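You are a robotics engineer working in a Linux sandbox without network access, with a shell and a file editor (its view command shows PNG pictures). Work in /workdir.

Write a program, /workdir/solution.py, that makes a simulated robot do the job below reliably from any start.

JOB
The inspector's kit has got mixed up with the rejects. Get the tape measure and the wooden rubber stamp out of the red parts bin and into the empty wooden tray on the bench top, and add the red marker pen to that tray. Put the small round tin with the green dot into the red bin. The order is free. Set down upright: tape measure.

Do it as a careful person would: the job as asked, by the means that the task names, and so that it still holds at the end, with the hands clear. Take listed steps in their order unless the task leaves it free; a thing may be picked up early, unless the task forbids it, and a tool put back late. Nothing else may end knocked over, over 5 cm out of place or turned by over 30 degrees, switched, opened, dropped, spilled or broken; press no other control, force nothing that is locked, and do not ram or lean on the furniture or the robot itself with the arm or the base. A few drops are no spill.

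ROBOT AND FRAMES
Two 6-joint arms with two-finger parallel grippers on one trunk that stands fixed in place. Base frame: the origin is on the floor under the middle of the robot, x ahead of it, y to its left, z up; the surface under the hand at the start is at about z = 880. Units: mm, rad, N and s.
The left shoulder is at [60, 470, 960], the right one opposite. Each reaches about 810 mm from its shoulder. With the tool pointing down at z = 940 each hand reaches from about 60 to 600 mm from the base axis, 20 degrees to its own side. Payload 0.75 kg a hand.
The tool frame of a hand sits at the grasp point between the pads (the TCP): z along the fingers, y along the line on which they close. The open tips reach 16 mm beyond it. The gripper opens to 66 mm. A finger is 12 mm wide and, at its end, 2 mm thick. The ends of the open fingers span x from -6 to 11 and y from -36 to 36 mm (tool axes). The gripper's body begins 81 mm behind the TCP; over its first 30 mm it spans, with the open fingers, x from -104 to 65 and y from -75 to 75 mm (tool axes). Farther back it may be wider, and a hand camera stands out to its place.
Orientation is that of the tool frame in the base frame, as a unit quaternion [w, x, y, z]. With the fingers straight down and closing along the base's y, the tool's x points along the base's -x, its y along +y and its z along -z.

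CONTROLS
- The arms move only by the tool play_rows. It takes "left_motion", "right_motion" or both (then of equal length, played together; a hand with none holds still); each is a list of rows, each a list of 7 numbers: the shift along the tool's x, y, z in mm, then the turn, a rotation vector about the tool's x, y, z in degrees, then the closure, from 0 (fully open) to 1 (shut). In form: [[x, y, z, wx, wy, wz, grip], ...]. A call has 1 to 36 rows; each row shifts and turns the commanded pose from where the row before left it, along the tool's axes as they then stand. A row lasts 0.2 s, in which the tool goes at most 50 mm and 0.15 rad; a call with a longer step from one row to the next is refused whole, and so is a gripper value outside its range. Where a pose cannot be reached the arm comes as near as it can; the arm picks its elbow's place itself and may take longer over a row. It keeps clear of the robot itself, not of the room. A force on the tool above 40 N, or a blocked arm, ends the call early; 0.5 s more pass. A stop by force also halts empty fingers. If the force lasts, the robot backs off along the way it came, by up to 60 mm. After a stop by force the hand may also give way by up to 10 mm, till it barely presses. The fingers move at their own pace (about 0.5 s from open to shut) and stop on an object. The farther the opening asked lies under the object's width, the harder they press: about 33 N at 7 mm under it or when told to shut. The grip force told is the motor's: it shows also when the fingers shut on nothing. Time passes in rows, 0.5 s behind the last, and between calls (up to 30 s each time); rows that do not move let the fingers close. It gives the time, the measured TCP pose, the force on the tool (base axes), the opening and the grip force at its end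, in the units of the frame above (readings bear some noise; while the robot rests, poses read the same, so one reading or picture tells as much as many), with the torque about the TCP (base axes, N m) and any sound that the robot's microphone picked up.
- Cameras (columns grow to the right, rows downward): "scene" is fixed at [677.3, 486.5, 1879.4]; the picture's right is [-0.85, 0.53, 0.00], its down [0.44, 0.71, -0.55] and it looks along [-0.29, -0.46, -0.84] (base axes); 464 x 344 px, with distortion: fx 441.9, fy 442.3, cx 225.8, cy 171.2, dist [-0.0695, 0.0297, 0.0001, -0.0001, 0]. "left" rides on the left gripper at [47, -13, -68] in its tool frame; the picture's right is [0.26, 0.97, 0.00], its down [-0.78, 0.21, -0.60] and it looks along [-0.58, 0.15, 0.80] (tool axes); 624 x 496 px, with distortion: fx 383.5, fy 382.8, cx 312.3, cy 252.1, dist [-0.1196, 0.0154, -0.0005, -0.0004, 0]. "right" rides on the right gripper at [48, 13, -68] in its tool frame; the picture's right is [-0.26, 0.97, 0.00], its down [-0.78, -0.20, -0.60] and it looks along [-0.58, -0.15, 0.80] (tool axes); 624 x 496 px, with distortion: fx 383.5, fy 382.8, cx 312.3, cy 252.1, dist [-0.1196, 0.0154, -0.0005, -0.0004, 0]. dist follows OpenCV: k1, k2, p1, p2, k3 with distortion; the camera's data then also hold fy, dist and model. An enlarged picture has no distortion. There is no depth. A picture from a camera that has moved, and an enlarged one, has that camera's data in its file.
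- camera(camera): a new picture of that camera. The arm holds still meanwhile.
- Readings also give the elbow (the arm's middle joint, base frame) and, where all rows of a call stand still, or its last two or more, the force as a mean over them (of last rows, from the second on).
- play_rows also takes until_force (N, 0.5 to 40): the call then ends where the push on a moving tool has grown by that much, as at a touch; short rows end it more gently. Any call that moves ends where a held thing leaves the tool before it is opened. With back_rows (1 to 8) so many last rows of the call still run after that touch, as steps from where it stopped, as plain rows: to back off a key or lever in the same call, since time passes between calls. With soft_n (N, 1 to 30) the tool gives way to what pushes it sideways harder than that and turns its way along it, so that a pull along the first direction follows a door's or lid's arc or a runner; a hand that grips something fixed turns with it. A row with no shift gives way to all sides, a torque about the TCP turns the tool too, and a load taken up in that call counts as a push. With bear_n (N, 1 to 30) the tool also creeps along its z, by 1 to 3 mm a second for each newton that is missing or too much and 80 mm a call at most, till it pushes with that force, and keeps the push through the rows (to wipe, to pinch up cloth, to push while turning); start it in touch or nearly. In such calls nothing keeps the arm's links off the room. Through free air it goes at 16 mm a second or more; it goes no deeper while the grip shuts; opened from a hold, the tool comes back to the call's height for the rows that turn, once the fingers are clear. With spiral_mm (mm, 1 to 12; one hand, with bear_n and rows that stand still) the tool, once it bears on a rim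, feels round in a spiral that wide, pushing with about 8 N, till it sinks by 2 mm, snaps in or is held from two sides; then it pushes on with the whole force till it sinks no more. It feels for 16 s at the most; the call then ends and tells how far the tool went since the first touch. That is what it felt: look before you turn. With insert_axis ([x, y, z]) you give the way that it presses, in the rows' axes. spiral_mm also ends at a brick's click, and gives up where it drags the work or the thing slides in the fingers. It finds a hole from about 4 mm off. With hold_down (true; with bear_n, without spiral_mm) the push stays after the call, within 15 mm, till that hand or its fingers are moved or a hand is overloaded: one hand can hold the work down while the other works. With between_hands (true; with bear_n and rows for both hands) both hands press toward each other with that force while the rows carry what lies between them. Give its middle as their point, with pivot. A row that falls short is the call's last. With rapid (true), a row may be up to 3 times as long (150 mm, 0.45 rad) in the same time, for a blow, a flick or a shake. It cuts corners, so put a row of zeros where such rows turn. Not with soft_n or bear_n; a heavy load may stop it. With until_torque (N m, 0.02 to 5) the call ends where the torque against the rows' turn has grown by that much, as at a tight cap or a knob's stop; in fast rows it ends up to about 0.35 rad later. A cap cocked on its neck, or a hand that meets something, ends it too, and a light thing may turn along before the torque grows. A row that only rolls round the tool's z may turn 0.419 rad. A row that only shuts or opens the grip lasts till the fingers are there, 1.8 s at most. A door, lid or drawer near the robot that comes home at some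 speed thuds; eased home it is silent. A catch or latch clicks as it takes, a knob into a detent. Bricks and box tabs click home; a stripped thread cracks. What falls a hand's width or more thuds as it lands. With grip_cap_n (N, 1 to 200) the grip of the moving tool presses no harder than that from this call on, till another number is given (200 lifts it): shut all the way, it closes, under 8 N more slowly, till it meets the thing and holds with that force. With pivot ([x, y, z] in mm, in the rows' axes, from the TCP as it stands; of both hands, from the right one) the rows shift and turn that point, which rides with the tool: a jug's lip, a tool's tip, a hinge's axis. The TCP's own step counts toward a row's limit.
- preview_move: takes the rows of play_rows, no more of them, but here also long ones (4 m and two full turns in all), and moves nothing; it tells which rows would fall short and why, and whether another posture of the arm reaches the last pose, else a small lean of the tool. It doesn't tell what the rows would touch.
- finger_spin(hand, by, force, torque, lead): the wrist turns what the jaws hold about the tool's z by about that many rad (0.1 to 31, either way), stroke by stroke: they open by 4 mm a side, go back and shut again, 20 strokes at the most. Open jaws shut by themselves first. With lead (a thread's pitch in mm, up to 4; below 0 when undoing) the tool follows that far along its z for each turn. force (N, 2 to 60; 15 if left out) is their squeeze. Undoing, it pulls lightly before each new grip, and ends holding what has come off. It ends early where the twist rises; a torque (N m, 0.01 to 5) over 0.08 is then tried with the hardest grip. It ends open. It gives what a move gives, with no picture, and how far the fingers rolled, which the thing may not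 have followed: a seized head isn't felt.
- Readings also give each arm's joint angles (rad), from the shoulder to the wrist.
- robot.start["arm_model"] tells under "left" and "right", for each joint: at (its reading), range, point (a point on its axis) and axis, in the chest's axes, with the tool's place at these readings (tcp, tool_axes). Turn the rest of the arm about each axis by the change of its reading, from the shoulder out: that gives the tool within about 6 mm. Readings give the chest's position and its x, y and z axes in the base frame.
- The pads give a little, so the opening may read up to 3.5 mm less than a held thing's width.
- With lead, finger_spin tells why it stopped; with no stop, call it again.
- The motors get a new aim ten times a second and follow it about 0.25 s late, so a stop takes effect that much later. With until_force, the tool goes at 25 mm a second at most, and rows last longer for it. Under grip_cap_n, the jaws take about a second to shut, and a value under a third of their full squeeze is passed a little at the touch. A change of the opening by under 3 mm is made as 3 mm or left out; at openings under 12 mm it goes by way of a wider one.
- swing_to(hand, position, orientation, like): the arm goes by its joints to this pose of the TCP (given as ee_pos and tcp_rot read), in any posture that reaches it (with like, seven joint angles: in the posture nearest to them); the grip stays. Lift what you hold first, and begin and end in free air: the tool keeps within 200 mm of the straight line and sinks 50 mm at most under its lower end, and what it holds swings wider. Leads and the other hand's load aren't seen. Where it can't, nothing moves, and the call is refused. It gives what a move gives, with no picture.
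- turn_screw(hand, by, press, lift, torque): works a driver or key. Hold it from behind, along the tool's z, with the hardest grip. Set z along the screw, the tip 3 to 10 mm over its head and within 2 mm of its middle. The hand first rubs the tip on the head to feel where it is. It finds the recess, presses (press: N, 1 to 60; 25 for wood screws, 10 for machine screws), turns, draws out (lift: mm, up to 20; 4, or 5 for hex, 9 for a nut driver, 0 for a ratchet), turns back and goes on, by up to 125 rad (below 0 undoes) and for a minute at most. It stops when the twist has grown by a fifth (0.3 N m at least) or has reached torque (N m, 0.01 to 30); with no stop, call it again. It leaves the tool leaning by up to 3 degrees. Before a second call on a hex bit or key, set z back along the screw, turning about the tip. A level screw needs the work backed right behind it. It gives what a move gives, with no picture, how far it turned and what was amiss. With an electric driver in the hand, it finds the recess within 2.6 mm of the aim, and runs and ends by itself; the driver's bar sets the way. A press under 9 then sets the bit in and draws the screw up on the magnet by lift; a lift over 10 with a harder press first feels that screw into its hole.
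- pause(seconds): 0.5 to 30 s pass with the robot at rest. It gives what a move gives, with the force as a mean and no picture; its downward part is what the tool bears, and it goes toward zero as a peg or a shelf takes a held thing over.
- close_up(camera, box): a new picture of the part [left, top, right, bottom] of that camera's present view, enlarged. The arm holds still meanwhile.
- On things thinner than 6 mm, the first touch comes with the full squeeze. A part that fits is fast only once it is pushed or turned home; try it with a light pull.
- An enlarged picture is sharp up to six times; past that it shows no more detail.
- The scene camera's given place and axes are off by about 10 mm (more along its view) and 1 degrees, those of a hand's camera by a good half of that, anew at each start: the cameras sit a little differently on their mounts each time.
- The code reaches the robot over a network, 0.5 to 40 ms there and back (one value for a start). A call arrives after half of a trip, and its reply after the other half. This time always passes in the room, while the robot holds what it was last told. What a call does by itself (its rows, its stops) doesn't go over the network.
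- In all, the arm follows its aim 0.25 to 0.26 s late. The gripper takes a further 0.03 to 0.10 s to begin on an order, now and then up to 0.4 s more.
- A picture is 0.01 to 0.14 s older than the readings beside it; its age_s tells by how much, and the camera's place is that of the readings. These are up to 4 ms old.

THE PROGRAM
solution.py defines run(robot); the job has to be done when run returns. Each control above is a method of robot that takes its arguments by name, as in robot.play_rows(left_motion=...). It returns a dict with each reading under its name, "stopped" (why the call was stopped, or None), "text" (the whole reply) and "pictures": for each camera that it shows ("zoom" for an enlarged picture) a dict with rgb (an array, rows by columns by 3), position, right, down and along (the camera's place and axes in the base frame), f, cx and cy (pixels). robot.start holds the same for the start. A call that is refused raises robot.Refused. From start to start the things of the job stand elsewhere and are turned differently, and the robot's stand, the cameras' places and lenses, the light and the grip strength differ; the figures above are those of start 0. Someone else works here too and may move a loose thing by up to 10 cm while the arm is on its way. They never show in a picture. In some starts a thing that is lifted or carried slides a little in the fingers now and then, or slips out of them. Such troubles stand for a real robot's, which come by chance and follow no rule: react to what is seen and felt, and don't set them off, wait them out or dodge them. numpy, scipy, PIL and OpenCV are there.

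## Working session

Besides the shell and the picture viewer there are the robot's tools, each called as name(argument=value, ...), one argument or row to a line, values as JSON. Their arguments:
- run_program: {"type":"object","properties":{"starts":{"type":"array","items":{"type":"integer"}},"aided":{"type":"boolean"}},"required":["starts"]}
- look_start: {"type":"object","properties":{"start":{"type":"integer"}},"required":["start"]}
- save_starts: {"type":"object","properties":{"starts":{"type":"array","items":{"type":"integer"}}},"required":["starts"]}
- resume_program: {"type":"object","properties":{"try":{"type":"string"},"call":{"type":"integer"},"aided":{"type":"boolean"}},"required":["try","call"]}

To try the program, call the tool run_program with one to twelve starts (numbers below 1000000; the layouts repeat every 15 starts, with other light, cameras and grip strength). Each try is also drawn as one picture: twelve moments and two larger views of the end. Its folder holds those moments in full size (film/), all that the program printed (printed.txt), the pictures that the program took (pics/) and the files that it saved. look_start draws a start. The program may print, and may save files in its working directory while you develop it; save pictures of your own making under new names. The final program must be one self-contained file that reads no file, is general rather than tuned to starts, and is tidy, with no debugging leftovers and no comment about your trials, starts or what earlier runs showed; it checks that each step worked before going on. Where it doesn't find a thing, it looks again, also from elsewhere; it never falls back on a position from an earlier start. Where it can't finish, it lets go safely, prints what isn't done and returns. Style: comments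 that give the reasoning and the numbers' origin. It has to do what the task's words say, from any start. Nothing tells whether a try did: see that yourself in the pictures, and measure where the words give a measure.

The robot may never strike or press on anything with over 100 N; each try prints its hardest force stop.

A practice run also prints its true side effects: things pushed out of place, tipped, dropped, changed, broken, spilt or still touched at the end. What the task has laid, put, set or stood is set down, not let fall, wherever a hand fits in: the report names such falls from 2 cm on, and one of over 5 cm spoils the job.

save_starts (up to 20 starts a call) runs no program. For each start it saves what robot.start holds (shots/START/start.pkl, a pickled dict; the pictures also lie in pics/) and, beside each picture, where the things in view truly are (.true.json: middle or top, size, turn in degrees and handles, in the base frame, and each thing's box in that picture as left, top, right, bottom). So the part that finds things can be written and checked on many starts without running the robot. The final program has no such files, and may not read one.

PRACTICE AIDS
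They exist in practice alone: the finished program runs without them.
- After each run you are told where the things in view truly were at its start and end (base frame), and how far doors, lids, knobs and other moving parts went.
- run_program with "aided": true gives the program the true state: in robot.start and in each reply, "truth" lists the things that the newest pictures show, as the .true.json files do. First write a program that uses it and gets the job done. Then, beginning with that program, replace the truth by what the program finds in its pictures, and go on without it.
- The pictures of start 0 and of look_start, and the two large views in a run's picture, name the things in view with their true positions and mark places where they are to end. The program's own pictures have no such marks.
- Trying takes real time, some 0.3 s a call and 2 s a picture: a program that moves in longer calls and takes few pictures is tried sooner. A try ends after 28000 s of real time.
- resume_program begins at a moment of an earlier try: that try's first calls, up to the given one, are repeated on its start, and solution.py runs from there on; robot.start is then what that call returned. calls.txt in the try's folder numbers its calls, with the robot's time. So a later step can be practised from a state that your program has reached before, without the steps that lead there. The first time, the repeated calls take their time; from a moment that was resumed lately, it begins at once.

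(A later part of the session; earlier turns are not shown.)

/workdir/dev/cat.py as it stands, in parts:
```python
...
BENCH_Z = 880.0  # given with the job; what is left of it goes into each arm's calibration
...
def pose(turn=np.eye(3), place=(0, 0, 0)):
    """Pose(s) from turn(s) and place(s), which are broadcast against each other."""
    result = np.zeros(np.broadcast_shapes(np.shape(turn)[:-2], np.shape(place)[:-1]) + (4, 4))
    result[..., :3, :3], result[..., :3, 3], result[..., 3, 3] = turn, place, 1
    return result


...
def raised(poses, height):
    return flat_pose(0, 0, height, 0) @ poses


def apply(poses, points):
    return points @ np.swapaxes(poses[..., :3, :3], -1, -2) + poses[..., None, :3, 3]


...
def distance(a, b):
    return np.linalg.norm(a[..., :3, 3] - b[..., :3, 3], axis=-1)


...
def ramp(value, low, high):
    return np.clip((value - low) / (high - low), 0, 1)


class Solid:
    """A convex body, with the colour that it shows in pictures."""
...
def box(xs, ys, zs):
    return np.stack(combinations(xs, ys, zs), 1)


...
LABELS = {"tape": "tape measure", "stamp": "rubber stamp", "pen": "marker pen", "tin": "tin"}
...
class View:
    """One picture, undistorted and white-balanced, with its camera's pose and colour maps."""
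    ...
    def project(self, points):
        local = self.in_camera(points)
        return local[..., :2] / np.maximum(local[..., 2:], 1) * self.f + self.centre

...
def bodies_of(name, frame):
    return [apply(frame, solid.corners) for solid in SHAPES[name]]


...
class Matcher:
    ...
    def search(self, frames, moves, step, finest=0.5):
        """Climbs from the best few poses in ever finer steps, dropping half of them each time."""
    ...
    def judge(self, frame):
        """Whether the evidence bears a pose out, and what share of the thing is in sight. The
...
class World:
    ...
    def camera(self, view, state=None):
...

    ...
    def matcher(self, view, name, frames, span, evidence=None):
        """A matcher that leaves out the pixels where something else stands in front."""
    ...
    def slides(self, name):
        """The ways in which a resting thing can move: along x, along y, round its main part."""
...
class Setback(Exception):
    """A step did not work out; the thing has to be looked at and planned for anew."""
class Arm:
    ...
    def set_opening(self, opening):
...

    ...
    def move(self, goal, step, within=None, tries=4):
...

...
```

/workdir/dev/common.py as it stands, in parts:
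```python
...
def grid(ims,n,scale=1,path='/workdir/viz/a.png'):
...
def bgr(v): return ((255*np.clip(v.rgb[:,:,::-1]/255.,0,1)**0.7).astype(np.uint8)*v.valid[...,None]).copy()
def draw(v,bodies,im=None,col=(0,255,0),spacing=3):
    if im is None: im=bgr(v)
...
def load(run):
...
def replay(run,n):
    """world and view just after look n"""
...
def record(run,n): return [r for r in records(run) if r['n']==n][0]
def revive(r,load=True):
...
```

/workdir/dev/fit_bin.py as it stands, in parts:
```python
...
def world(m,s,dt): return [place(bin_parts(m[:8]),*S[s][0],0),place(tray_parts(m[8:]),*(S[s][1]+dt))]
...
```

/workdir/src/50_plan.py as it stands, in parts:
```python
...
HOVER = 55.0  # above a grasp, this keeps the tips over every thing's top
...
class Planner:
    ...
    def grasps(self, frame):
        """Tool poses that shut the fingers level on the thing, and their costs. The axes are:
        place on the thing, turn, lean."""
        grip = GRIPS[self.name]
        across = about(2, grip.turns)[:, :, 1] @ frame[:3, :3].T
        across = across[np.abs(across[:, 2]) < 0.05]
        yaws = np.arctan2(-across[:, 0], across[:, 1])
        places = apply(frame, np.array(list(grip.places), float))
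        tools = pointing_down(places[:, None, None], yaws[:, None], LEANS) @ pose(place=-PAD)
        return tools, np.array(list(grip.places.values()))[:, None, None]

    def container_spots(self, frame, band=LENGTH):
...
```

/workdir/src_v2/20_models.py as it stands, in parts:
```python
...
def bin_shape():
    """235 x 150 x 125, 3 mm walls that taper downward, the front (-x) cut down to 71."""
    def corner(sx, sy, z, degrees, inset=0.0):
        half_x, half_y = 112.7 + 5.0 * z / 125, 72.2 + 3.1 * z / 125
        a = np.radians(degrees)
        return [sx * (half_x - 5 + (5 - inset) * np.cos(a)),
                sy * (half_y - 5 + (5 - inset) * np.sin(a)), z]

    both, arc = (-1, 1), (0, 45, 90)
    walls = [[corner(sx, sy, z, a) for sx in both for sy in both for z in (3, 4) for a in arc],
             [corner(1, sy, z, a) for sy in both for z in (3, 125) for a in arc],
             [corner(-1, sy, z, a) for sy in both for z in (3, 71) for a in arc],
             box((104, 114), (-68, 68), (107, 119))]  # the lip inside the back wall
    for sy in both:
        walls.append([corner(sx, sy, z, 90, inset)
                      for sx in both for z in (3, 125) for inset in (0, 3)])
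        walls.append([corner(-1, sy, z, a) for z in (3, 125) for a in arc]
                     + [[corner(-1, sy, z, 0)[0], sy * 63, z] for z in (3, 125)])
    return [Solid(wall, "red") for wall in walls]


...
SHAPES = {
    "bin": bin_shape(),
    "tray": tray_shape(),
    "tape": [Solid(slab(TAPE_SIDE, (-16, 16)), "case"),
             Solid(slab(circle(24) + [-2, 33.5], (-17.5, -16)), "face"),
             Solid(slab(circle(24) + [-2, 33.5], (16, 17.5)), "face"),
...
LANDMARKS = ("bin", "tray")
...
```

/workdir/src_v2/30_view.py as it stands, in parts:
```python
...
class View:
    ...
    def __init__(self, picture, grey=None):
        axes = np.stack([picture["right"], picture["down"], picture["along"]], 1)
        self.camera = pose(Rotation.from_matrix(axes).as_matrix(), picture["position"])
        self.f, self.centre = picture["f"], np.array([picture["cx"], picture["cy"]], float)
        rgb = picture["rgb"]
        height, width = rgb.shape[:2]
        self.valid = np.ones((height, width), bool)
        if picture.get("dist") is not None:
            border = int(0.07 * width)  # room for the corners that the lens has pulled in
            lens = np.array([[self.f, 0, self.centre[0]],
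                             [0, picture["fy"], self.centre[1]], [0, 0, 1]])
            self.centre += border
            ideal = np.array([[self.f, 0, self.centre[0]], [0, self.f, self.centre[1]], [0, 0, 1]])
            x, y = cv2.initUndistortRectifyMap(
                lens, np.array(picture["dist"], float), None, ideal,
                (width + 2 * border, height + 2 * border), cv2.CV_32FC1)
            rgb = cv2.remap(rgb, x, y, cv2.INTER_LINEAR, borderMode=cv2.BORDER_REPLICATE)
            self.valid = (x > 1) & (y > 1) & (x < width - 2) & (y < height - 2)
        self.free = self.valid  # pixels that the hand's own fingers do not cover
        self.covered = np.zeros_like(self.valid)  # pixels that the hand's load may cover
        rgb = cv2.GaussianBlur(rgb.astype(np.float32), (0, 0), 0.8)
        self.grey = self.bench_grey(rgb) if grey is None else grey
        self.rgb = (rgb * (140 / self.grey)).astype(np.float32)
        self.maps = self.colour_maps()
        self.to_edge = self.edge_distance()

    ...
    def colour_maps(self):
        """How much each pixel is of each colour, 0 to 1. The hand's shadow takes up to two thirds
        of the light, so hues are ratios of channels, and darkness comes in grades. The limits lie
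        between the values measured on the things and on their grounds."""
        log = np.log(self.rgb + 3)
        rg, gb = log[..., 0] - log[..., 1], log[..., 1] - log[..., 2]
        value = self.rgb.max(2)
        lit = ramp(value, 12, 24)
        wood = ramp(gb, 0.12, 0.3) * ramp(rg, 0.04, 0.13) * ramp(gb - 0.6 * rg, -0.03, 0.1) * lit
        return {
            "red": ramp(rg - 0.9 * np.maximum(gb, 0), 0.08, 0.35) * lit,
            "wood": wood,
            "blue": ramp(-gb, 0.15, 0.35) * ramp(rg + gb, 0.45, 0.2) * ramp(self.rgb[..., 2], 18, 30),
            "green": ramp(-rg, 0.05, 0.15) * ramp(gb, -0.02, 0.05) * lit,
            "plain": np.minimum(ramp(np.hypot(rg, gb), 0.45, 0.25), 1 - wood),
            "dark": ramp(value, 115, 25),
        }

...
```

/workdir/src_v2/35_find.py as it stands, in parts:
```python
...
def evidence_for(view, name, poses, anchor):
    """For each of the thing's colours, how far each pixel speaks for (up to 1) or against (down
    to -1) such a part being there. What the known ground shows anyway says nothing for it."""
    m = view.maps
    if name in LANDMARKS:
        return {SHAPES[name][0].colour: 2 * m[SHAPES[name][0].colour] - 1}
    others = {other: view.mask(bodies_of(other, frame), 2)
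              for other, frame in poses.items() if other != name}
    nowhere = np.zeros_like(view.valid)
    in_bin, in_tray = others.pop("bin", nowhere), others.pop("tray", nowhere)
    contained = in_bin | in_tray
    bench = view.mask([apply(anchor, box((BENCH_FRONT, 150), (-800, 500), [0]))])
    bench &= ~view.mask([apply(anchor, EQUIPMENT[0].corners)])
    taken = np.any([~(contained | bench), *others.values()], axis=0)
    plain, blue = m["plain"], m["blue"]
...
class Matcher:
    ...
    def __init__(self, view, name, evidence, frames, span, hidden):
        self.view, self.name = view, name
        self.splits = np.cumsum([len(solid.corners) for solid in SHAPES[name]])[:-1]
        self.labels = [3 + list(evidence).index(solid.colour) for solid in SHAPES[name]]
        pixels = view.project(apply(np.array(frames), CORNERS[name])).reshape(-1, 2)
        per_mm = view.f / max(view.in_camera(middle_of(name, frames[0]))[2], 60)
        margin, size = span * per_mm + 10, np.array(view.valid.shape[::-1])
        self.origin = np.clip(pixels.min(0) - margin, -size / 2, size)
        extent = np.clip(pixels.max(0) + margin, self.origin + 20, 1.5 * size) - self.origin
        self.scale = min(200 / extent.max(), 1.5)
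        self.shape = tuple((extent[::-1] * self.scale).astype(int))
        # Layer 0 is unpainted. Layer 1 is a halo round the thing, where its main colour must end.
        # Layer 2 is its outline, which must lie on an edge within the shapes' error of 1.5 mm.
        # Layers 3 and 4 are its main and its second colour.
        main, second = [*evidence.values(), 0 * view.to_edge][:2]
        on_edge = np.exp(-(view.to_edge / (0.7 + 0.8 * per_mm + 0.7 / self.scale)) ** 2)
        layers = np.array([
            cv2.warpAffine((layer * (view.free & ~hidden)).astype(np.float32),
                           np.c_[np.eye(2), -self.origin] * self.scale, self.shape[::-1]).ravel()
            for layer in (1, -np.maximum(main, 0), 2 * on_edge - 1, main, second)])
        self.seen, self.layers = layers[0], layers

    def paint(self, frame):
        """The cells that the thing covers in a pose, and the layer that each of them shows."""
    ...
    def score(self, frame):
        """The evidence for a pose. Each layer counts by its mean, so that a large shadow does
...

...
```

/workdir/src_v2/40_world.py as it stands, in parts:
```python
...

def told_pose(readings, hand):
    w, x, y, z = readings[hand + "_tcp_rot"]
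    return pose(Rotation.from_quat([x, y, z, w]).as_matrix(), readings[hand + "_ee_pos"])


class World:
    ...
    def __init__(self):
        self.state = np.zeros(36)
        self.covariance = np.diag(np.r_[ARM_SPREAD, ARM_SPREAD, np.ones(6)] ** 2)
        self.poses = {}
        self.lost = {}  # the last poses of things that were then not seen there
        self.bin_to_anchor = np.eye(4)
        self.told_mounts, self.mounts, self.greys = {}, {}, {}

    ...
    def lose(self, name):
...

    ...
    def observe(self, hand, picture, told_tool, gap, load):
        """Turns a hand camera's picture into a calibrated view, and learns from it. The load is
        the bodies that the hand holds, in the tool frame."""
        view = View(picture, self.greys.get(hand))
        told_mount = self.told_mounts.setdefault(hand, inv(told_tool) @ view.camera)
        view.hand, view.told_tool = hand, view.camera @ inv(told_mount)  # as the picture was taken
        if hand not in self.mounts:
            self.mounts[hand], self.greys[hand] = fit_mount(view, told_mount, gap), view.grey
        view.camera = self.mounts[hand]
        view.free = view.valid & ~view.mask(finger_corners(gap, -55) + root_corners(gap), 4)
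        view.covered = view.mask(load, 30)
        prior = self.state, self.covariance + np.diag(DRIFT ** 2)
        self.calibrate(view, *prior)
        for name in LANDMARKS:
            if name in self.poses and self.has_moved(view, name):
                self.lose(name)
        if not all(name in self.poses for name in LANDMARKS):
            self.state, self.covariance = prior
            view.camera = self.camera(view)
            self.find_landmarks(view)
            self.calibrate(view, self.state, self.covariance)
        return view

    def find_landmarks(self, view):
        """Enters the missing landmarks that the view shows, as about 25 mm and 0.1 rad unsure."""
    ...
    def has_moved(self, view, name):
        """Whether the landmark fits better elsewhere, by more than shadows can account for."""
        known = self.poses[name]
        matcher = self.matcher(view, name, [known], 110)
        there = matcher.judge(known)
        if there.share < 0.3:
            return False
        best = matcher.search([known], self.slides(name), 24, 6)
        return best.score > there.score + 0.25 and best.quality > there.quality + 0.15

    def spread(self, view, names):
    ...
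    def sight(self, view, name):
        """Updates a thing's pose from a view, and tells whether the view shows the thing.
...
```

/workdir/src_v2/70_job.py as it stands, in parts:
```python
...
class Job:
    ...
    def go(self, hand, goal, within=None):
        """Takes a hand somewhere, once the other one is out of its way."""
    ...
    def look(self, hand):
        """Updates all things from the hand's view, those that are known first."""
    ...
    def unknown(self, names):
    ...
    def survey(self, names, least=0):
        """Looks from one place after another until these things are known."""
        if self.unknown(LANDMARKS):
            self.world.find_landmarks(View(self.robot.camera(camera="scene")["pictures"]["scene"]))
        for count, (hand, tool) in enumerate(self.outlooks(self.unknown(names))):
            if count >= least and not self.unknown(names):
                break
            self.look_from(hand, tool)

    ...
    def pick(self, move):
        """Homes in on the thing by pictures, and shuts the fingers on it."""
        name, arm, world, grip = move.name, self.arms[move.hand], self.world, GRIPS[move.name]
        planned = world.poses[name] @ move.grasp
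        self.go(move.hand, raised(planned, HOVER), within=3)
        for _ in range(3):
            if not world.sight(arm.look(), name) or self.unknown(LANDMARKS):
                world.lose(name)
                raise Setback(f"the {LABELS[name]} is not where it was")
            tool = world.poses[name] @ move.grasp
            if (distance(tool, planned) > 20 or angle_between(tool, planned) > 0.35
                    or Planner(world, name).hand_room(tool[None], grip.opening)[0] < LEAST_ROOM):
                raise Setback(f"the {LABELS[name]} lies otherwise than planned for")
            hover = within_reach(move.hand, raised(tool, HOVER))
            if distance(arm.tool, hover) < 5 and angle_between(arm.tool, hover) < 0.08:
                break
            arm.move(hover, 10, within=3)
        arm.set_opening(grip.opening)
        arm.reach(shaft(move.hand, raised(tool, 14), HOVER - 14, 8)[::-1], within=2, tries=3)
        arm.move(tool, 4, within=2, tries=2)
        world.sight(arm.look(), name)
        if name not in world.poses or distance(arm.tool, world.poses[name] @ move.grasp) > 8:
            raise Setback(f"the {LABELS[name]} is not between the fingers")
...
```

View /workdir/viz/a.png

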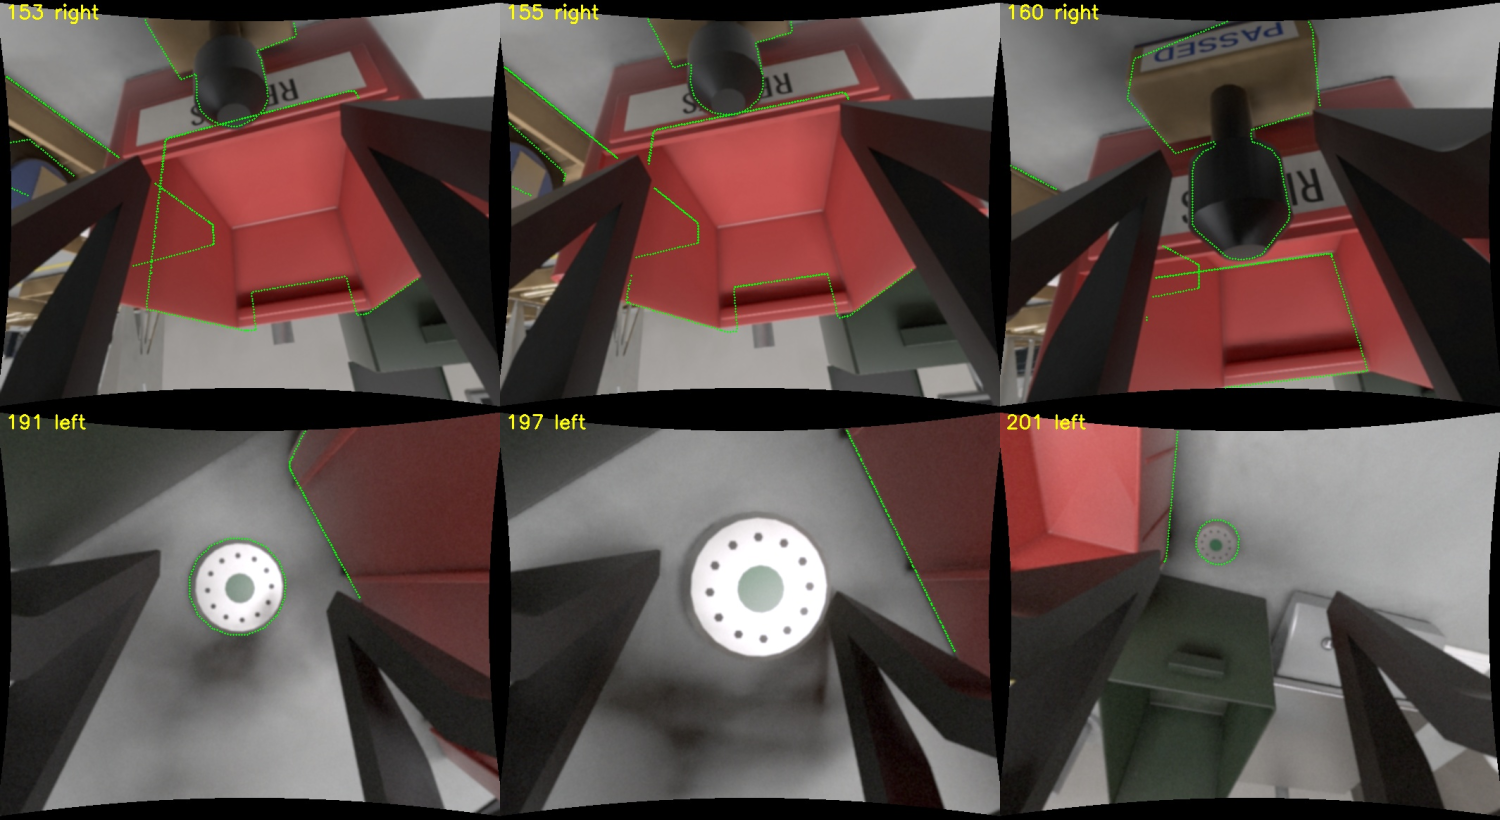

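```bash
cd /workdir/dev; sed -n 28,60p common.py; cat > t30.py <<'E'
from common import *
w,v=replay('015_start11',197)[:2]
print(v.grey)
for n,(x,y) in {'dot':(395,265),'lid':(350,265),'bench':(300,150)}.items(): print(n,v.rgb[y-3:y+3,x-3:x+3].mean((0,1)),v.maps['green'][y,x])
E
python3 t30.py; cat e2.py; cat e3.py | head -60; cat ds.py; ls ../ds | wc -l
```

```text
    C=load(run)
    for i,(k,kw,r) in enumerate(C):
        if k=='world' and kw[0][0]==n:
            _,h,gap,st=kw[0]; w=World.__new__(World); w.__dict__=pickle.loads(st); w.notes=[]; reply=C[i-1][2]
            v=View(reply['pictures'][h],w.greys[h]); v.hand=h; v.gap=gap; v.camera=w.mounts[h]; v.free=v.valid&~v.mask(finger_corners(gap,-55),4); v.camera=w.camera(v); v.reply=reply
            return w,v
def ev_img(v,e):
    a=list(e.values()); a=(a+a)[:2]
    return (np.dstack([a[1],a[0],a[0]])*v.free[...,None]*127+127).astype(np.uint8)

def records(pattern='*'):
    for f in sorted(glob.glob(f'/workdir/ds/{pattern}.pkl')): yield from pickle.load(open(f,'rb'))
def record(run,n): return [r for r in records(run) if r['n']==n][0]
def revive(r,load=True):
    w=World(); w.__dict__.update(pickle.loads(r['world'])); h=r['hand']; w.lost=dict(w.lost)
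    v=View(r['pic'],w.greys[h]); v.hand=h; v.gap=r['gap']
    v.told_tool=v.camera@inv(w.told_mounts[h]) if hasattr(w,'told_mounts') else w.told
    v.camera=w.mounts[h]; v.free=v.valid&~v.mask(finger_corners(r['gap'],-55)+root_corners(r['gap']),4)
    c=getattr(w,'carrying',None)
    if c and load: v.covered=v.mask(bodies_of(c[1],inv(c[3])),30)
    v.camera=w.camera(v); return w,v
def true_frame(w,name,t):
    c,yaw,tilt,fz=t
    if tilt>8 and name!='pen': return None
    f=flat_pose(c[0],c[1],880.,np.radians(yaw+90*(name in LANDMARKS))); f=w.resting(name,f)
    return f if abs(middle_of(name,f)[2]-c[2])<5 else None
"""track / neg / find over the labelled looks"""
from common import *
import cat
from multiprocessing import Pool
cv2.setNumThreads(1)
MODES=sys.argv[1].split(','); PAT=sys.argv[2] if len(sys.argv)>2 else '*'
old=Matcher.judge
def j(s,f): r=old(s,f); Matcher.last=s.means; return r
Matcher.judge=j
def seeds(w,n,p):
    S=[p]
    for move in w.slides(n): S+=[move(s,st) for s in S for st in (-8,8)]
    return S
def one(f):
    R=pickle.load(open(f,'rb')); out=[]; rng=np.random.default_rng(0); first={}; last={}
    for r in R:
        for n,t in r['truth'].items(): first.setdefault(n,t); last[n]=t
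    for r in R:
        w,v=revive(r); T=r['truth']
        if not all(n in w.poses and n in T and np.linalg.norm(w.poses[n][:2,3]-T[n][0][:2])<15 for n in LANDMARKS): continue
        off=np.mean([w.poses[n][:2,3]-T[n][0][:2] for n in LANDMARKS],0); c=getattr(w,'carrying',None)
        if r['gap']<60 and not c: continue
        shift=pose(place=[*off,0]); F={n:true_frame(w,n,T[n]) for n in LABELS if n in T and not (c and c[1]==n)}
        F={n:shift@f for n,f in F.items() if f is not None}
        base={n:w.poses[n] for n in LANDMARKS}
        for n,f in F.items():
            base[n]=w.poses[n] if n in w.poses and distance(w.poses[n],f)<15 else f
        for n,f in F.items():
            w.poses=dict(base); w.lost={}; rng_mm=distance(f,v.camera); key=(r['run'],r['n'],n,w.container_of(n,f),round(rng_mm))
            vis=(v.mask(bodies_of(n,f))&v.free).sum()>50
            m=w.matcher(v,n,[f],25) if vis else None; share=m.judge(f).share if vis else 0
            def err(g): 
                a=np.degrees(yaw_of(g)-yaw_of(f)); P={'stamp':180,'tin':1e-9}.get(n,360)
                return np.linalg.norm(middle_of(n,g)-middle_of(n,f)),abs((a+P/2)%P-P/2),g[2,2]
            if 'track' in MODES and share>0.2:
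                p=w.resting(n,f@flat_pose(*rng.normal(0,3,2),0,rng.normal(0,0.08))); vd=w.refine(v,n,p)
                out.append(('track',*key,share,vd.quality>0.5,vd.share,Matcher.last,err(vd.frame)))
            if 'find' in MODES and not c and rng.random()<(0.5 if share>0.6 else 0.2):
                w.lose(n); t0=time.time(); g=w.find(v,n).frame; vd=w.best
                out.append(('find',*key,share,g is not None,time.time()-t0,np.array([0,vd.score,vd.quality,vd.share]) if vd.frame is not None else np.zeros(4),err(g) if g is not None else (0,0,0)))
    return out
if __name__=='__main__':
    with Pool(2) as P: res=sum(P.map(one,sorted(glob.glob(f'/workdir/ds/{PAT}.pkl')),1),[])
    pickle.dump(res,open('/workdir/dev/res_'+'_'.join(MODES)+'.pkl','wb')); print(len(res))
import pickle,sys,numpy as np
np.set_printoptions(suppress=True,linewidth=200,precision=2)
res=pickle.load(open(sys.argv[1],'rb'))
for n in ('tape','stamp','pen','tin'):
    R=[r for r in res if r[0]=='track' and r[3]==n]
    if R:
        bad=[r for r in R if r[6]>0.6 and not (r[7] and r[8]>0.25)]; off=[r for r in R if r[7] and min(r[6],r[8])>0.25 and r[5]<300 and (r[10][0]>12 or r[10][1]>15)]
        E=np.array([r[10] for r in R if r[7] and min(r[6],r[8])>0.25 and r[5]<300]); print(n,'track',len(R),'lost',len(bad),'off',len(off),np.percentile(E[:,0],(50,80,95)),np.percentile(E[:,1],(50,80,95)))
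        for r in (bad+off)[:7]: print('    ',r[1],r[2],r[4],r[5],round(r[6],2),r[7],round(r[8],2),r[9][1:],np.array(r[10]))
    R=[r for r in res if r[0]=='neg' and r[3]==n]
    if R:
        bad=[r for r in R if r[7] and min(r[6],r[8])>0.25]; print(n,'neg',len(R),'false',len(bad))
        for r in bad[:6]: print('    ',r[1],r[2],r[4],r[5],round(r[6],2),round(r[8],2),r[9][1:])
    R=[r for r in res if r[0]=='find' and r[3]==n]
    if R:
        miss=[r for r in R if r[6]>0.8 and not r[7]]; wrong=[r for r in R if r[7] and (r[10][0]>25 or (r[10][1]>25 and r[10][1]<(155 if n=='tape' else 999) and (n,r[4])!=('stamp','tray')) or r[10][2]<0.9)]
        print(n,'find',len(R),'visible',sum(r[6]>0.8 for r in R),'missed',len(miss),'wrong',len(wrong),f'time {np.mean([r[8] for r in R]):.2f} max {max(r[8] for r in R):.1f}')
        ok=[r for r in R if r[7] and not any(r is x for x in wrong)]; print('   ok score',np.percentile([r[9][1] for r in ok],(2,5,10,25,50)),'quality',np.percentile([r[9][2] for r in ok],(2,5,10,25,50)))
        for r in miss[:6]+wrong[:10]: print('    ',r[1],r[2],r[4],r[5],round(r[6],2),r[7],r[9][1:],np.array(r[10]))
"""labelled looks -> small pickles"""
import sys,glob,pickle,os; import numpy as np
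TN={'tape':'tape','stamp':'stamp','pen':'marker','tin':'desiccant','bin':'reject bin','tray':'empty wooden'}
os.makedirs('/workdir/ds',exist_ok=True)
for d in sorted(sum((glob.glob(f'/workdir/runs/{a}*') for a in sys.argv[1:]),[])):
    C=pickle.load(open(d+'/calls.pkl','rb')); truth={}; out=[]
    for i,(k,kw,r) in enumerate(C):
        if k=='world':
            n,h,gap,st=kw[0]; rep=C[i-1][2]
            out.append(dict(run=d.split('/')[-1],n=n,hand=h,gap=gap,world=st,pic=rep['pictures'][h],truth=dict(truth)))
        elif r and r.get('truth'):
            for t in r['truth']:
                for n,key in TN.items():
                    if key in t['name'] and 'centre' in t: truth[n]=(t['centre'],t['yaw'],t['tilt'],t['foot_top_z'])
    pickle.dump(out,open('/workdir/ds/'+d.split('/')[-1]+'.pkl','wb')); print(d.split('/')[-1],len(out),end='; ')
22Traceback (most recent call last):
  File "/workdir/dev/t30.py", line 2, in <module>
    w,v=replay('015_start11',197)[:2]
        ~~~~~~^^^^^^^^^^^^^^^^^^^
  File "/workdir/dev/common.py", line 32, in replay
    v=View(reply['pictures'][h],w.greys[h]); v.hand=h; v.gap=gap; v.camera=w.mounts[h]; v.free=v.valid&~v.mask(finger_corners(gap,-55),4); v.camera=w.camera(v); v.reply=reply
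                                                                                                                                                    ~~~~~~~~^^^
  File "/workdir/dev/cat.py", line 779, in camera
    return self.true_tool(view.hand, view.told_tool, state) @ self.mounts[view.hand]
                                     ^^^^^^^^^^^^^^
AttributeError: 'View' object has no attribute 'told_tool'
```

```bash
cd /workdir/dev; python3 ds.py 015 014; df -h /workdir | tail -1; cat > t30.py <<'E'
from common import *
w,v=revive(record('015_start11',197))
print(v.grey,v.rgb.shape)
for n,(x,y) in {'dot':(370,247),'dot2':(370,265),'lid':(320,250),'bench':(300,100)}.items(): print(n,v.rgb[y-3:y+3,x-3:x+3].mean((0,1)),v.maps['green'][y,x])
# label on the bin's front
r=record('015_start4',142); w0,_=revive(r)
r=record('015_start4',153); w,v=revive(r)
B=w0.poses['bin']; w.poses['bin']=B
m=w.matcher(v,'bin',[B],110); t=m.judge(B); print('there',t.score,t.quality,t.share,m.means)
b=m.search([B],w.slides('bin'),24,6); print('best',b.score,b.quality,b.share,m.means,b.frame[:2,3])
# unwarp front
y,z=np.meshgrid(np.arange(-80,80,.25),np.arange(80,-5,-.25)); x=-(112.7+5*z/125)
P=apply(B,np.stack([x,y,z],-1).reshape(-1,3)); px=v.project(P).reshape(*y.shape,2).astype(np.float32)
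im=cv2.remap(bgr(v),px,None,cv2.INTER_LINEAR)
for k in range(-80,80,10): cv2.line(im,((k+80)*4,0),((k+80)*4,8+8*(k%50==0)),(0,255,0),1)
for k in range(0,80,10): cv2.line(im,(0,(80-k)*4),(8+8*(k%50==0),(80-k)*4),(0,255,0),1)
grid([im,draw(v,bodies_of('bin',B))],2)
E
python3 t30.py
```

```text
014_start16 28; 014_start3 31; 015_start0 29; 015_start10 27; 015_start11 60; 015_start12 27; 015_start18 29; 015_start31 32; 015_start32 26; 015_start4 40; /dev/vda        252G  4.6G   77G   6% /
[131.87 131.74 120.82] (582, 710, 3)
dot [139.54 158.03 145.53] 0.74786377
dot2 [151.48 166.59 157.35] 0.49882603
lid [270.07 268.17 280.76] 0.0
bench [121.18 121.3  121.28] 0.0
there 0.38966395256539366 1.4925792565093208 0.6592743140973076 [ 0.   -0.21  0.75  0.    0.66]
best 0.7054825575030862 1.7573426614029275 0.9878323528642199 [ 0.   -0.08  0.88  0.    0.99] [473.72  78.88]
```

View /workdir/viz/a.png

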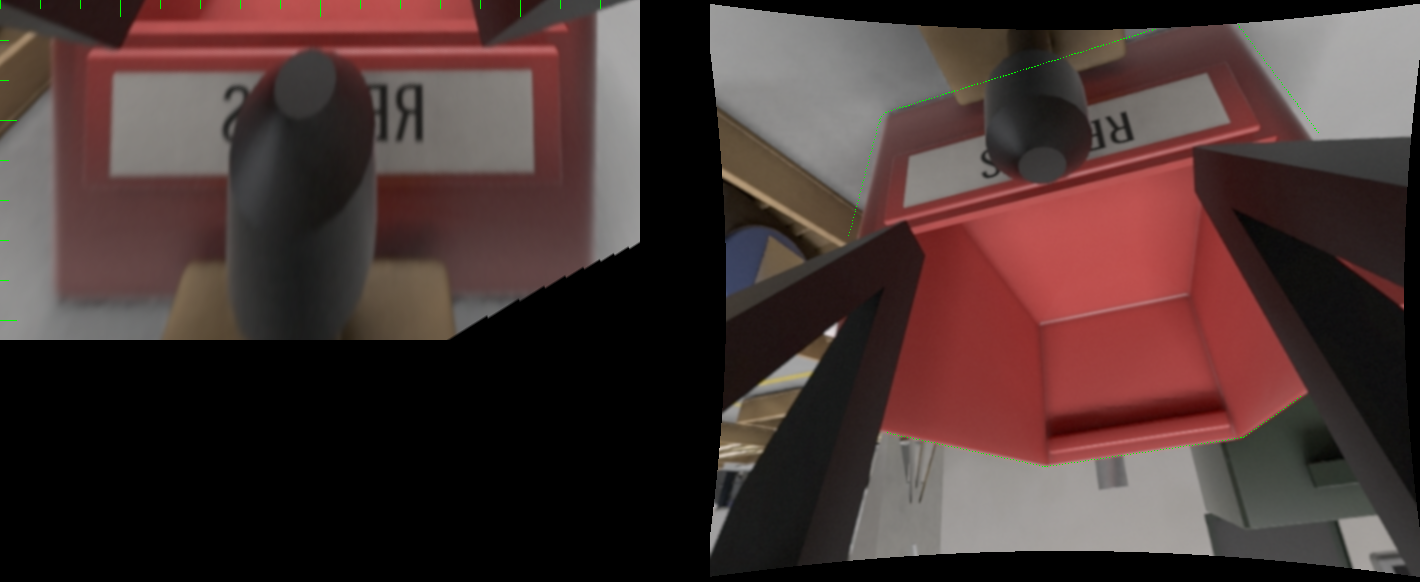

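```bash
cd /workdir; python3 - <<'E'
def sub(p,a,b):
    s=open(p).read(); assert s.count(a)==1,(p,a,s.count(a)); open(p,'w').write(s.replace(a,b))
sub('src/20_models.py','''    return [Solid(wall, "red") for wall in walls]
''','''    label = Solid(box((-117.5, -114), (-54, 54), (35, 63)), "label")
    return [Solid(wall, "red") for wall in walls] + [label]
''')
sub('src/35_find.py','''        return {SHAPES[name][0].colour: 2 * m[SHAPES[name][0].colour] - 1}
''','''        colour = SHAPES[name][0].colour
        return {colour: 2 * m[colour] - 1, "label": 0 * m[colour]}
''')
sub('src/35_find.py','''        main, second = [*evidence.values(), 0 * view.to_edge][:2]
''','''        main, second = evidence.values()
''')
sub('src/30_view.py','''        self.rgb = (rgb * (140 / self.grey)).astype(np.float32)
''','''        gain = 140 / self.grey
        self.rgb = np.minimum(rgb * gain, 250 * gain.min()).astype(np.float32)  # glare stays white
''')
sub('src/30_view.py','''            "green": ramp(-rg, 0.05, 0.15) * ramp(gb, -0.02, 0.05) * lit,
''','''            "green": np.maximum(ramp(-rg, 0.05, 0.15), pale_green) * ramp(gb, -0.02, 0.05) * lit,
''')
sub('src/30_view.py','''        return {
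            "red": ramp(''','''        pale_green = ramp(self.rgb[..., 1] - self.rgb[..., 0], 6, 15)  # under the glare of metal
        return {
            "red": ramp(''')
E
cd dev; cat > e6.py <<'E'
"""has_moved statistics"""
from common import *
from multiprocessing import Pool
cv2.setNumThreads(1)
def means(m,f):
    cells,labels=m.paint(f); sums,seen=(np.bincount(labels,x,5) for x in (m.layers[labels,cells],m.seen[cells]))
    return np.r_[(sums/(seen+1))[1:4],m.judge(f).share,m.score(f)]
def one(f):
    R=pickle.load(open(f,'rb')); out=[]; rng=np.random.default_rng(0); prev=None
    for r in R[3:]:
        w,v=revive(r); T=r['truth']
        if not all(n in w.poses and n in T and np.linalg.norm(w.poses[n][:2,3]-T[n][0][:2])<15 for n in LANDMARKS):
            if (r['run'],r['n'])!=('015_start4',153): continue
            w.poses['bin']=prev
        prev=w.poses['bin']
        for n in LANDMARKS:
            for d in (0,rng.uniform(20,100)):
                if d and rng.random()<0.5: continue
                a=rng.uniform(0,7); known=pose(place=(d*np.cos(a),d*np.sin(a),0))@w.poses[n]
                m=w.matcher(v,n,[known],110); t=means(m,known)
                if t[3]<0.25: continue
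                b=m.search([known],w.slides(n),24,6).frame
                out.append((r['run'],r['n'],n,d,v.camera[2,3],t,means(m,b),distance(b,known),distance(b,w.poses[n])))
    return out
if __name__=='__main__':
    with Pool(2) as P: res=sum(P.map(one,sorted(glob.glob('/workdir/ds/01[345]*.pkl')),1),[])
    pickle.dump(res,open('res_moved.pkl','wb')); print(len(res))
E
ls ../ds; time OMP_NUM_THREADS=1 python3 e6.py
```

```text
010_start0.pkl
010_start1.pkl
010_start10.pkl
010_start14.pkl
010_start2.pkl
010_start3.pkl
012_start15.pkl
012_start16.pkl
012_start17.pkl
012_start18.pkl
012_start19.pkl
012_start20.pkl
012_start26.pkl
012_start29.pkl
013_start16.pkl
013_start30.pkl
013_start31.pkl
013_start32.pkl
013_start33.pkl
013_start34.pkl
013_start35.pkl
013_start36.pkl
014_start16.pkl
014_start3.pkl
015_start0.pkl
015_start10.pkl
015_start11.pkl
015_start12.pkl
015_start18.pkl
015_start31.pkl
015_start32.pkl
015_start4.pkl
316
real	0m45.565s
user	1m26.808s
sys	0m1.136s
```

```bash
cd /workdir/dev; sed -i "s#01\[345\]\*#01*#" e6.py; OMP_NUM_THREADS=1 python3 e6.py; cat > e7.py <<'E'
import pickle,numpy as np
np.set_printoptions(suppress=True,linewidth=200,precision=2)
R=pickle.load(open('res_moved.pkl','rb'))
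W=np.array([.3,.5,1])
for n in ('bin','tray'):
    neg=[r for r in R if r[2]==n and not r[3]]; pos=[r for r in R if r[2]==n and r[3]]
    for lab,f in (('main',lambda r:r[6][2]-r[5][2]),('norm',lambda r:(r[6]-r[5])[:3]@W),('score',lambda r:(r[6]-r[5])[4]),('-there',lambda r:-r[5][:3]@W),('min',lambda r:min((r[6]-r[5])[:3]@W,(r[6]-r[5])[4]))):
        a,b=np.array([f(r) for r in neg]),np.array([f(r) for r in pos]); t=a.max()
        print(n,lab,len(a),'neg',np.percentile(a,(50,95,99,100)),'pos',np.percentile(b,(5,10,25,50)),'detected at max',(b>t).mean().round(2))
    for r in sorted(neg,key=lambda r:-(r[6]-r[5])[:3]@W)[:4]: print('   ',r[0],r[1],round(r[4]),r[5],r[6],round(r[7]))
E
python3 e7.py
```

```text
637
bin main 176 neg [-0.    0.03  0.05  0.19] pos [-0.05 -0.01  0.02  0.21] detected at max 0.52
bin norm 176 neg [0.01 0.24 0.38 0.46] pos [0.11 0.17 0.37 0.61] detected at max 0.69
bin score 176 neg [0.03 0.16 0.24 0.52] pos [0.07 0.11 0.21 0.35] detected at max 0.28
bin -there 176 neg [-1.04 -0.86 -0.74 -0.65] pos [-0.71 -0.63 -0.5  -0.32] detected at max 0.92
bin min 176 neg [0.   0.1  0.16 0.23] pos [0.04 0.08 0.17 0.34] detected at max 0.65
    012_start29 146 1080 [ 0.   -0.27  0.97  0.64  0.5 ] [-0.11  0.66  1.    0.62  0.67] 8
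    012_start29 139 1081 [ 0.   -0.13  0.98  0.64  0.52] [-0.11  0.68  1.    0.62  0.68] 8
    012_start29 118 1080 [ 0.   -0.18  0.98  0.57  0.45] [-0.06  0.56  1.    0.55  0.58] 6
    012_start16 81 1228 [-0.   -0.11  0.92  0.85  0.65] [-0.    0.46  0.99  0.83  0.88] 12
tray main 224 neg [0.   0.04 0.14 0.35] pos [-0.01  0.05  0.17  0.26] detected at max 0.34
tray norm 224 neg [0.06 0.32 0.51 1.13] pos [0.13 0.22 0.44 0.59] detected at max 0.07
tray score 224 neg [0.02 0.12 0.17 0.39] pos [0.07 0.12 0.23 0.35] detected at max 0.33
tray -there 224 neg [-0.89 -0.58  0.04  0.09] pos [-0.72 -0.6  -0.49 -0.33] detected at max 0.23
tray min 224 neg [0.01 0.12 0.15 0.39] pos [0.06 0.12 0.23 0.35] detected at max 0.33
    012_start16 78 1222 [-0.55 -0.63  0.59  0.31  0.03] [-0.    0.6   0.94  0.34  0.42] 31
    013_start30 181 1201 [ 0.   -0.92  0.92  0.29  0.2 ] [-0.99  0.85  0.96  0.24  0.27] 38
    012_start15 65 1205 [ 0.   -0.84  0.97  0.34  0.27] [-0.89  0.76  0.96  0.34  0.33] 38
    013_start34 79 1204 [-0.07 -0.69  0.95  0.29  0.23] [-0.62  0.62  0.97  0.43  0.4 ] 78
```

```bash
cd /workdir/dev; cat > e7.py <<'E'
import pickle,numpy as np
np.set_printoptions(suppress=True,linewidth=200,precision=2)
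R=pickle.load(open('res_moved.pkl','rb'))
W=np.array([.3,.5,1])
rules={'old':lambda t,b:t[3]>.3 and b[4]>t[4]+.25 and b[2]>t[2]+.075,
 'ratio':lambda t,b:t[3]>.35 and b[4]/b[3]>t[4]/t[3]+.35 and b[4]>t[4]+.15,
 'bad+gain':lambda t,b:t[3]>.35 and t[4]/t[3]<.55 and b[4]>t[4]+.15,
 'bad+gain2':lambda t,b:t[3]>.35 and t[4]/t[3]<.5 and b[4]>t[4]+.2,
 'bad':lambda t,b:t[3]>.35 and t[4]/t[3]<.5,
 'bad.4':lambda t,b:t[3]>.35 and t[4]/t[3]<.4,}
for n in ('bin','tray'):
    neg=[r for r in R if r[2]==n and not r[3]]; pos=[r for r in R if r[2]==n and r[3]]
    print(n,'neg score/share',np.percentile([r[5][4]/r[5][3] for r in neg if r[5][3]>.35],(0,1,5,50)),'pos',np.percentile([r[5][4]/r[5][3] for r in pos if r[5][3]>.35],(50,75,90,100)))
    for k,f in rules.items(): print(n,k,'false',[(r[0],r[1]) for r in neg if f(r[5],r[6])],'det',np.mean([f(r[5],r[6]) for r in pos if r[5][3]>.35]).round(2))
    for r in sorted(neg,key=lambda r:-(r[6]-r[5])[2])[:3]: print('   ',r[0],r[1],round(r[4]),r[5],r[6],round(r[7]))
print([r for r in R if r[:3]==('015_start4',153,'bin')])
E
python3 e7.py
```

```text
bin neg score/share [0.59 0.67 0.76 0.9 ] pos [0.27 0.47 0.56 0.9 ]
bin old false [] det 0.71
bin ratio false [] det 0.78
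bin bad+gain false [] det 0.81
bin bad+gain2 false [] det 0.69
bin bad false [] det 0.8
bin bad.4 false [] det 0.67
    010_start0 136 1001 [0.   0.36 0.81 0.52 0.44] [-0.46 -0.01  1.    0.72  0.6 ] 82
    012_start16 81 1228 [-0.   -0.11  0.92  0.85  0.65] [-0.    0.46  0.99  0.83  0.88] 12
    012_start18 143 1005 [0.   0.28 0.96 0.29 0.29] [-0.03  0.78  1.    0.28  0.36] 6
tray neg score/share [0.46 0.62 0.67 0.8 ] pos [0.27 0.44 0.49 0.55]
tray old false [('012_start16', 78)] det 0.85
tray ratio false [('010_start1', 52)] det 0.86
tray bad+gain false [('010_start1', 52)] det 0.95
tray bad+gain2 false [] det 0.85
tray bad false [('010_start1', 52)] det 0.9
tray bad.4 false [] det 0.68
    012_start16 78 1222 [-0.55 -0.63  0.59  0.31  0.03] [-0.    0.6   0.94  0.34  0.42] 31
    010_start14 67 1207 [-0.01 -0.37  0.66  0.32  0.08] [-0.18  0.15  0.82  0.22  0.16] 31
    010_start14 180 1207 [-0.01 -0.14 -0.02  0.31 -0.04] [-0.07  0.28  0.12  0.21  0.07] 36
[('015_start4', 153, 'bin', 0, np.float64(1033.668128437389), array([ 0.  , -0.21,  0.91,  0.66,  0.46]), array([-0.16,  0.15,  0.87,  0.9 ,  0.7 ]), np.float64(36.49657518178932), np.float64(36.49657518178932)), ('015_start4', 153, 'bin', 29.964376466822678, np.float64(1033.668128437389), array([-0.08, -0.14,  0.65,  0.56,  0.28]), array([-0.19,  0.14,  0.86,  0.94,  0.72]), np.float64(70.22819946431773), np.float64(43.98235156202932))]
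```

```bash
cd /workdir; cat > dev/sub.py <<'E'
def sub(p,a,b):
    p='/workdir/'+p; s=open(p).read(); assert s.count(a)==1,(p,a,s.count(a)); open(p,'w').write(s.replace(a,b))
E
PYTHONPATH=dev python3 - <<'E'
from sub import sub
sub('src/40_world.py','''        """Whether the landmark fits better elsewhere, by more than shadows can account for."""
        known = self.poses[name]
        matcher = self.matcher(view, name, [known], 110)
        there = matcher.judge(known)
        if there.share < 0.3:
            return False
        best = matcher.search([known], self.slides(name), 24, 6)
        return best.score > there.score + 0.25 and best.quality > there.quality + 0.15
''','''        """Whether the landmark fits its place badly, and another one better. In its place it
        scores 0.6 to 1.1 times the share of it that is in sight."""
        known = self.poses[name]
        matcher = self.matcher(view, name, [known], 110)
        there = matcher.judge(known)
        return (there.share > 0.35 and there.score < 0.45 * there.share
                and matcher.search([known], self.slides(name), 24, 6).score > there.score + 0.15)
''')
sub('src/40_world.py','''            view.camera = self.camera(view)
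            self.find_landmarks(view)
''','''            view.camera = self.camera(view)
            if view.camera[2, 3] > OVERVIEW_Z:
                self.find_landmarks(view)
''')
sub('src/40_world.py','''

def told_pose(''','''OVERVIEW_Z = BENCH_Z + 280  # from lower down, a camera sees too little of a landmark to find it


def told_pose(''')
sub('src/40_world.py','''        self.bin_to_anchor = np.eye(4)
''','''        self.tried = []  # the tool poses of all grasps so far
        self.bin_to_anchor = np.eye(4)
''')
sub('src/50_plan.py','''        return tools, np.array(list(grip.places.values()))[:, None, None]
''','''        costs = np.array(list(grip.places.values()))[:, None, None]
        for tried in self.world.tried:  # glare or a blind spot would spoil a like try again
            same_lean = np.abs(tools[..., 2, 0] - tried[2, 0]) < 0.2
            same_turn = tools[..., :3, 1] @ tried[:3, 1] > 0.9
            costs = costs + (distance(tools, tried) < 30) * (4 * same_lean + 4 * same_turn)
        return tools, costs
''')
sub('src/70_job.py','''        if self.unknown(LANDMARKS):
            self.world.find_landmarks(View(self.robot.camera(camera="scene")["pictures"]["scene"]))
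''','''        if not set(LANDMARKS) <= set(self.world.last_poses):
            self.world.find_landmarks(View(self.robot.camera(camera="scene")["pictures"]["scene"]))
''')
sub('src/70_job.py','''        self.go(move.hand, raised(planned, HOVER), within=3)
''','''        world.tried.append(planned)
        self.go(move.hand, raised(planned, HOVER), within=3)
''')
sub('src/70_job.py','''        world.sight(arm.look(), name)
        if name not in world.poses or distance(arm.tool, world.poses[name] @ move.grasp) > 8:
            raise Setback(f"the {LABELS[name]} is not between the fingers")
        arm.set_opening(0)
        if abs(arm.gap - grip.width) > 6:
            world.lose(name)
            raise Setback(f"the fingers missed the {LABELS[name]}")
        del world.poses[name]
''','''        if world.sight(arm.look(), name) and distance(arm.tool, world.poses[name] @ move.grasp) > 8:
            raise Setback(f"the {LABELS[name]} is not between the fingers")
        arm.set_opening(0)
        world.lose(name)
        if abs(arm.gap - grip.width) > 6:
            raise Setback(f"the fingers missed the {LABELS[name]}")
''')
E
./mk.sh; cd dev; (time OMP_NUM_THREADS=1 python3 e2.py track,find '01[45]*') 2>&1 | tail -4; python3 e3.py res_track_find.pkl
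```

```text
1702 solution.py

real	4m24.996s
user	8m32.834s
sys	0m0.630s
tape track 86 lost 0 off 0 [2.05 3.34 6.73] [1.36 3.36 6.05]
tape find 46 visible 28 missed 0 wrong 2 time 3.17 max 5.5
   ok score [0.6  0.66 0.81 0.99 1.11] quality [1.38 1.44 1.65 1.8  1.94]
     014_start3 209 tray 399 0.83 True [0.51 1.2  0.81] [ 5.23 81.14  1.  ]
     015_start12 170 tray 381 1.0 True [0.88 1.59 0.97] [  2.7  145.78   1.  ]
stamp track 74 lost 1 off 0 [1.51 1.94 2.56] [1.36 4.   6.65]
     015_start0 174 tray 358 0.83 False 0.85 [ 0.39  0.08 -0.11  1.  ] [4.55 4.64 1.  ]
stamp find 60 visible 29 missed 1 wrong 0 time 3.55 max 5.8
   ok score [0.53 0.56 0.58 0.74 0.79] quality [1.01 1.09 1.13 1.22 1.52]
     015_start0 174 tray 358 0.83 False [0.24 0.56 0.82] [0 0 0]
pen track 85 lost 0 off 0 [2.11 3.43 5.1 ] [0.59 1.47 2.06]
pen find 58 visible 18 missed 0 wrong 0 time 0.93 max 1.5
   ok score [0.6  0.69 0.73 0.98 1.12] quality [1.43 1.52 1.58 1.76 2.47]
tin track 116 lost 0 off 0 [1.64 2.44 5.08] [0. 0. 0.]
tin find 57 visible 39 missed 0 wrong 0 time 0.23 max 0.6
   ok score [0.21 0.24 0.25 0.37 0.49] quality [1.   1.17 1.23 1.35 1.7 ]
```

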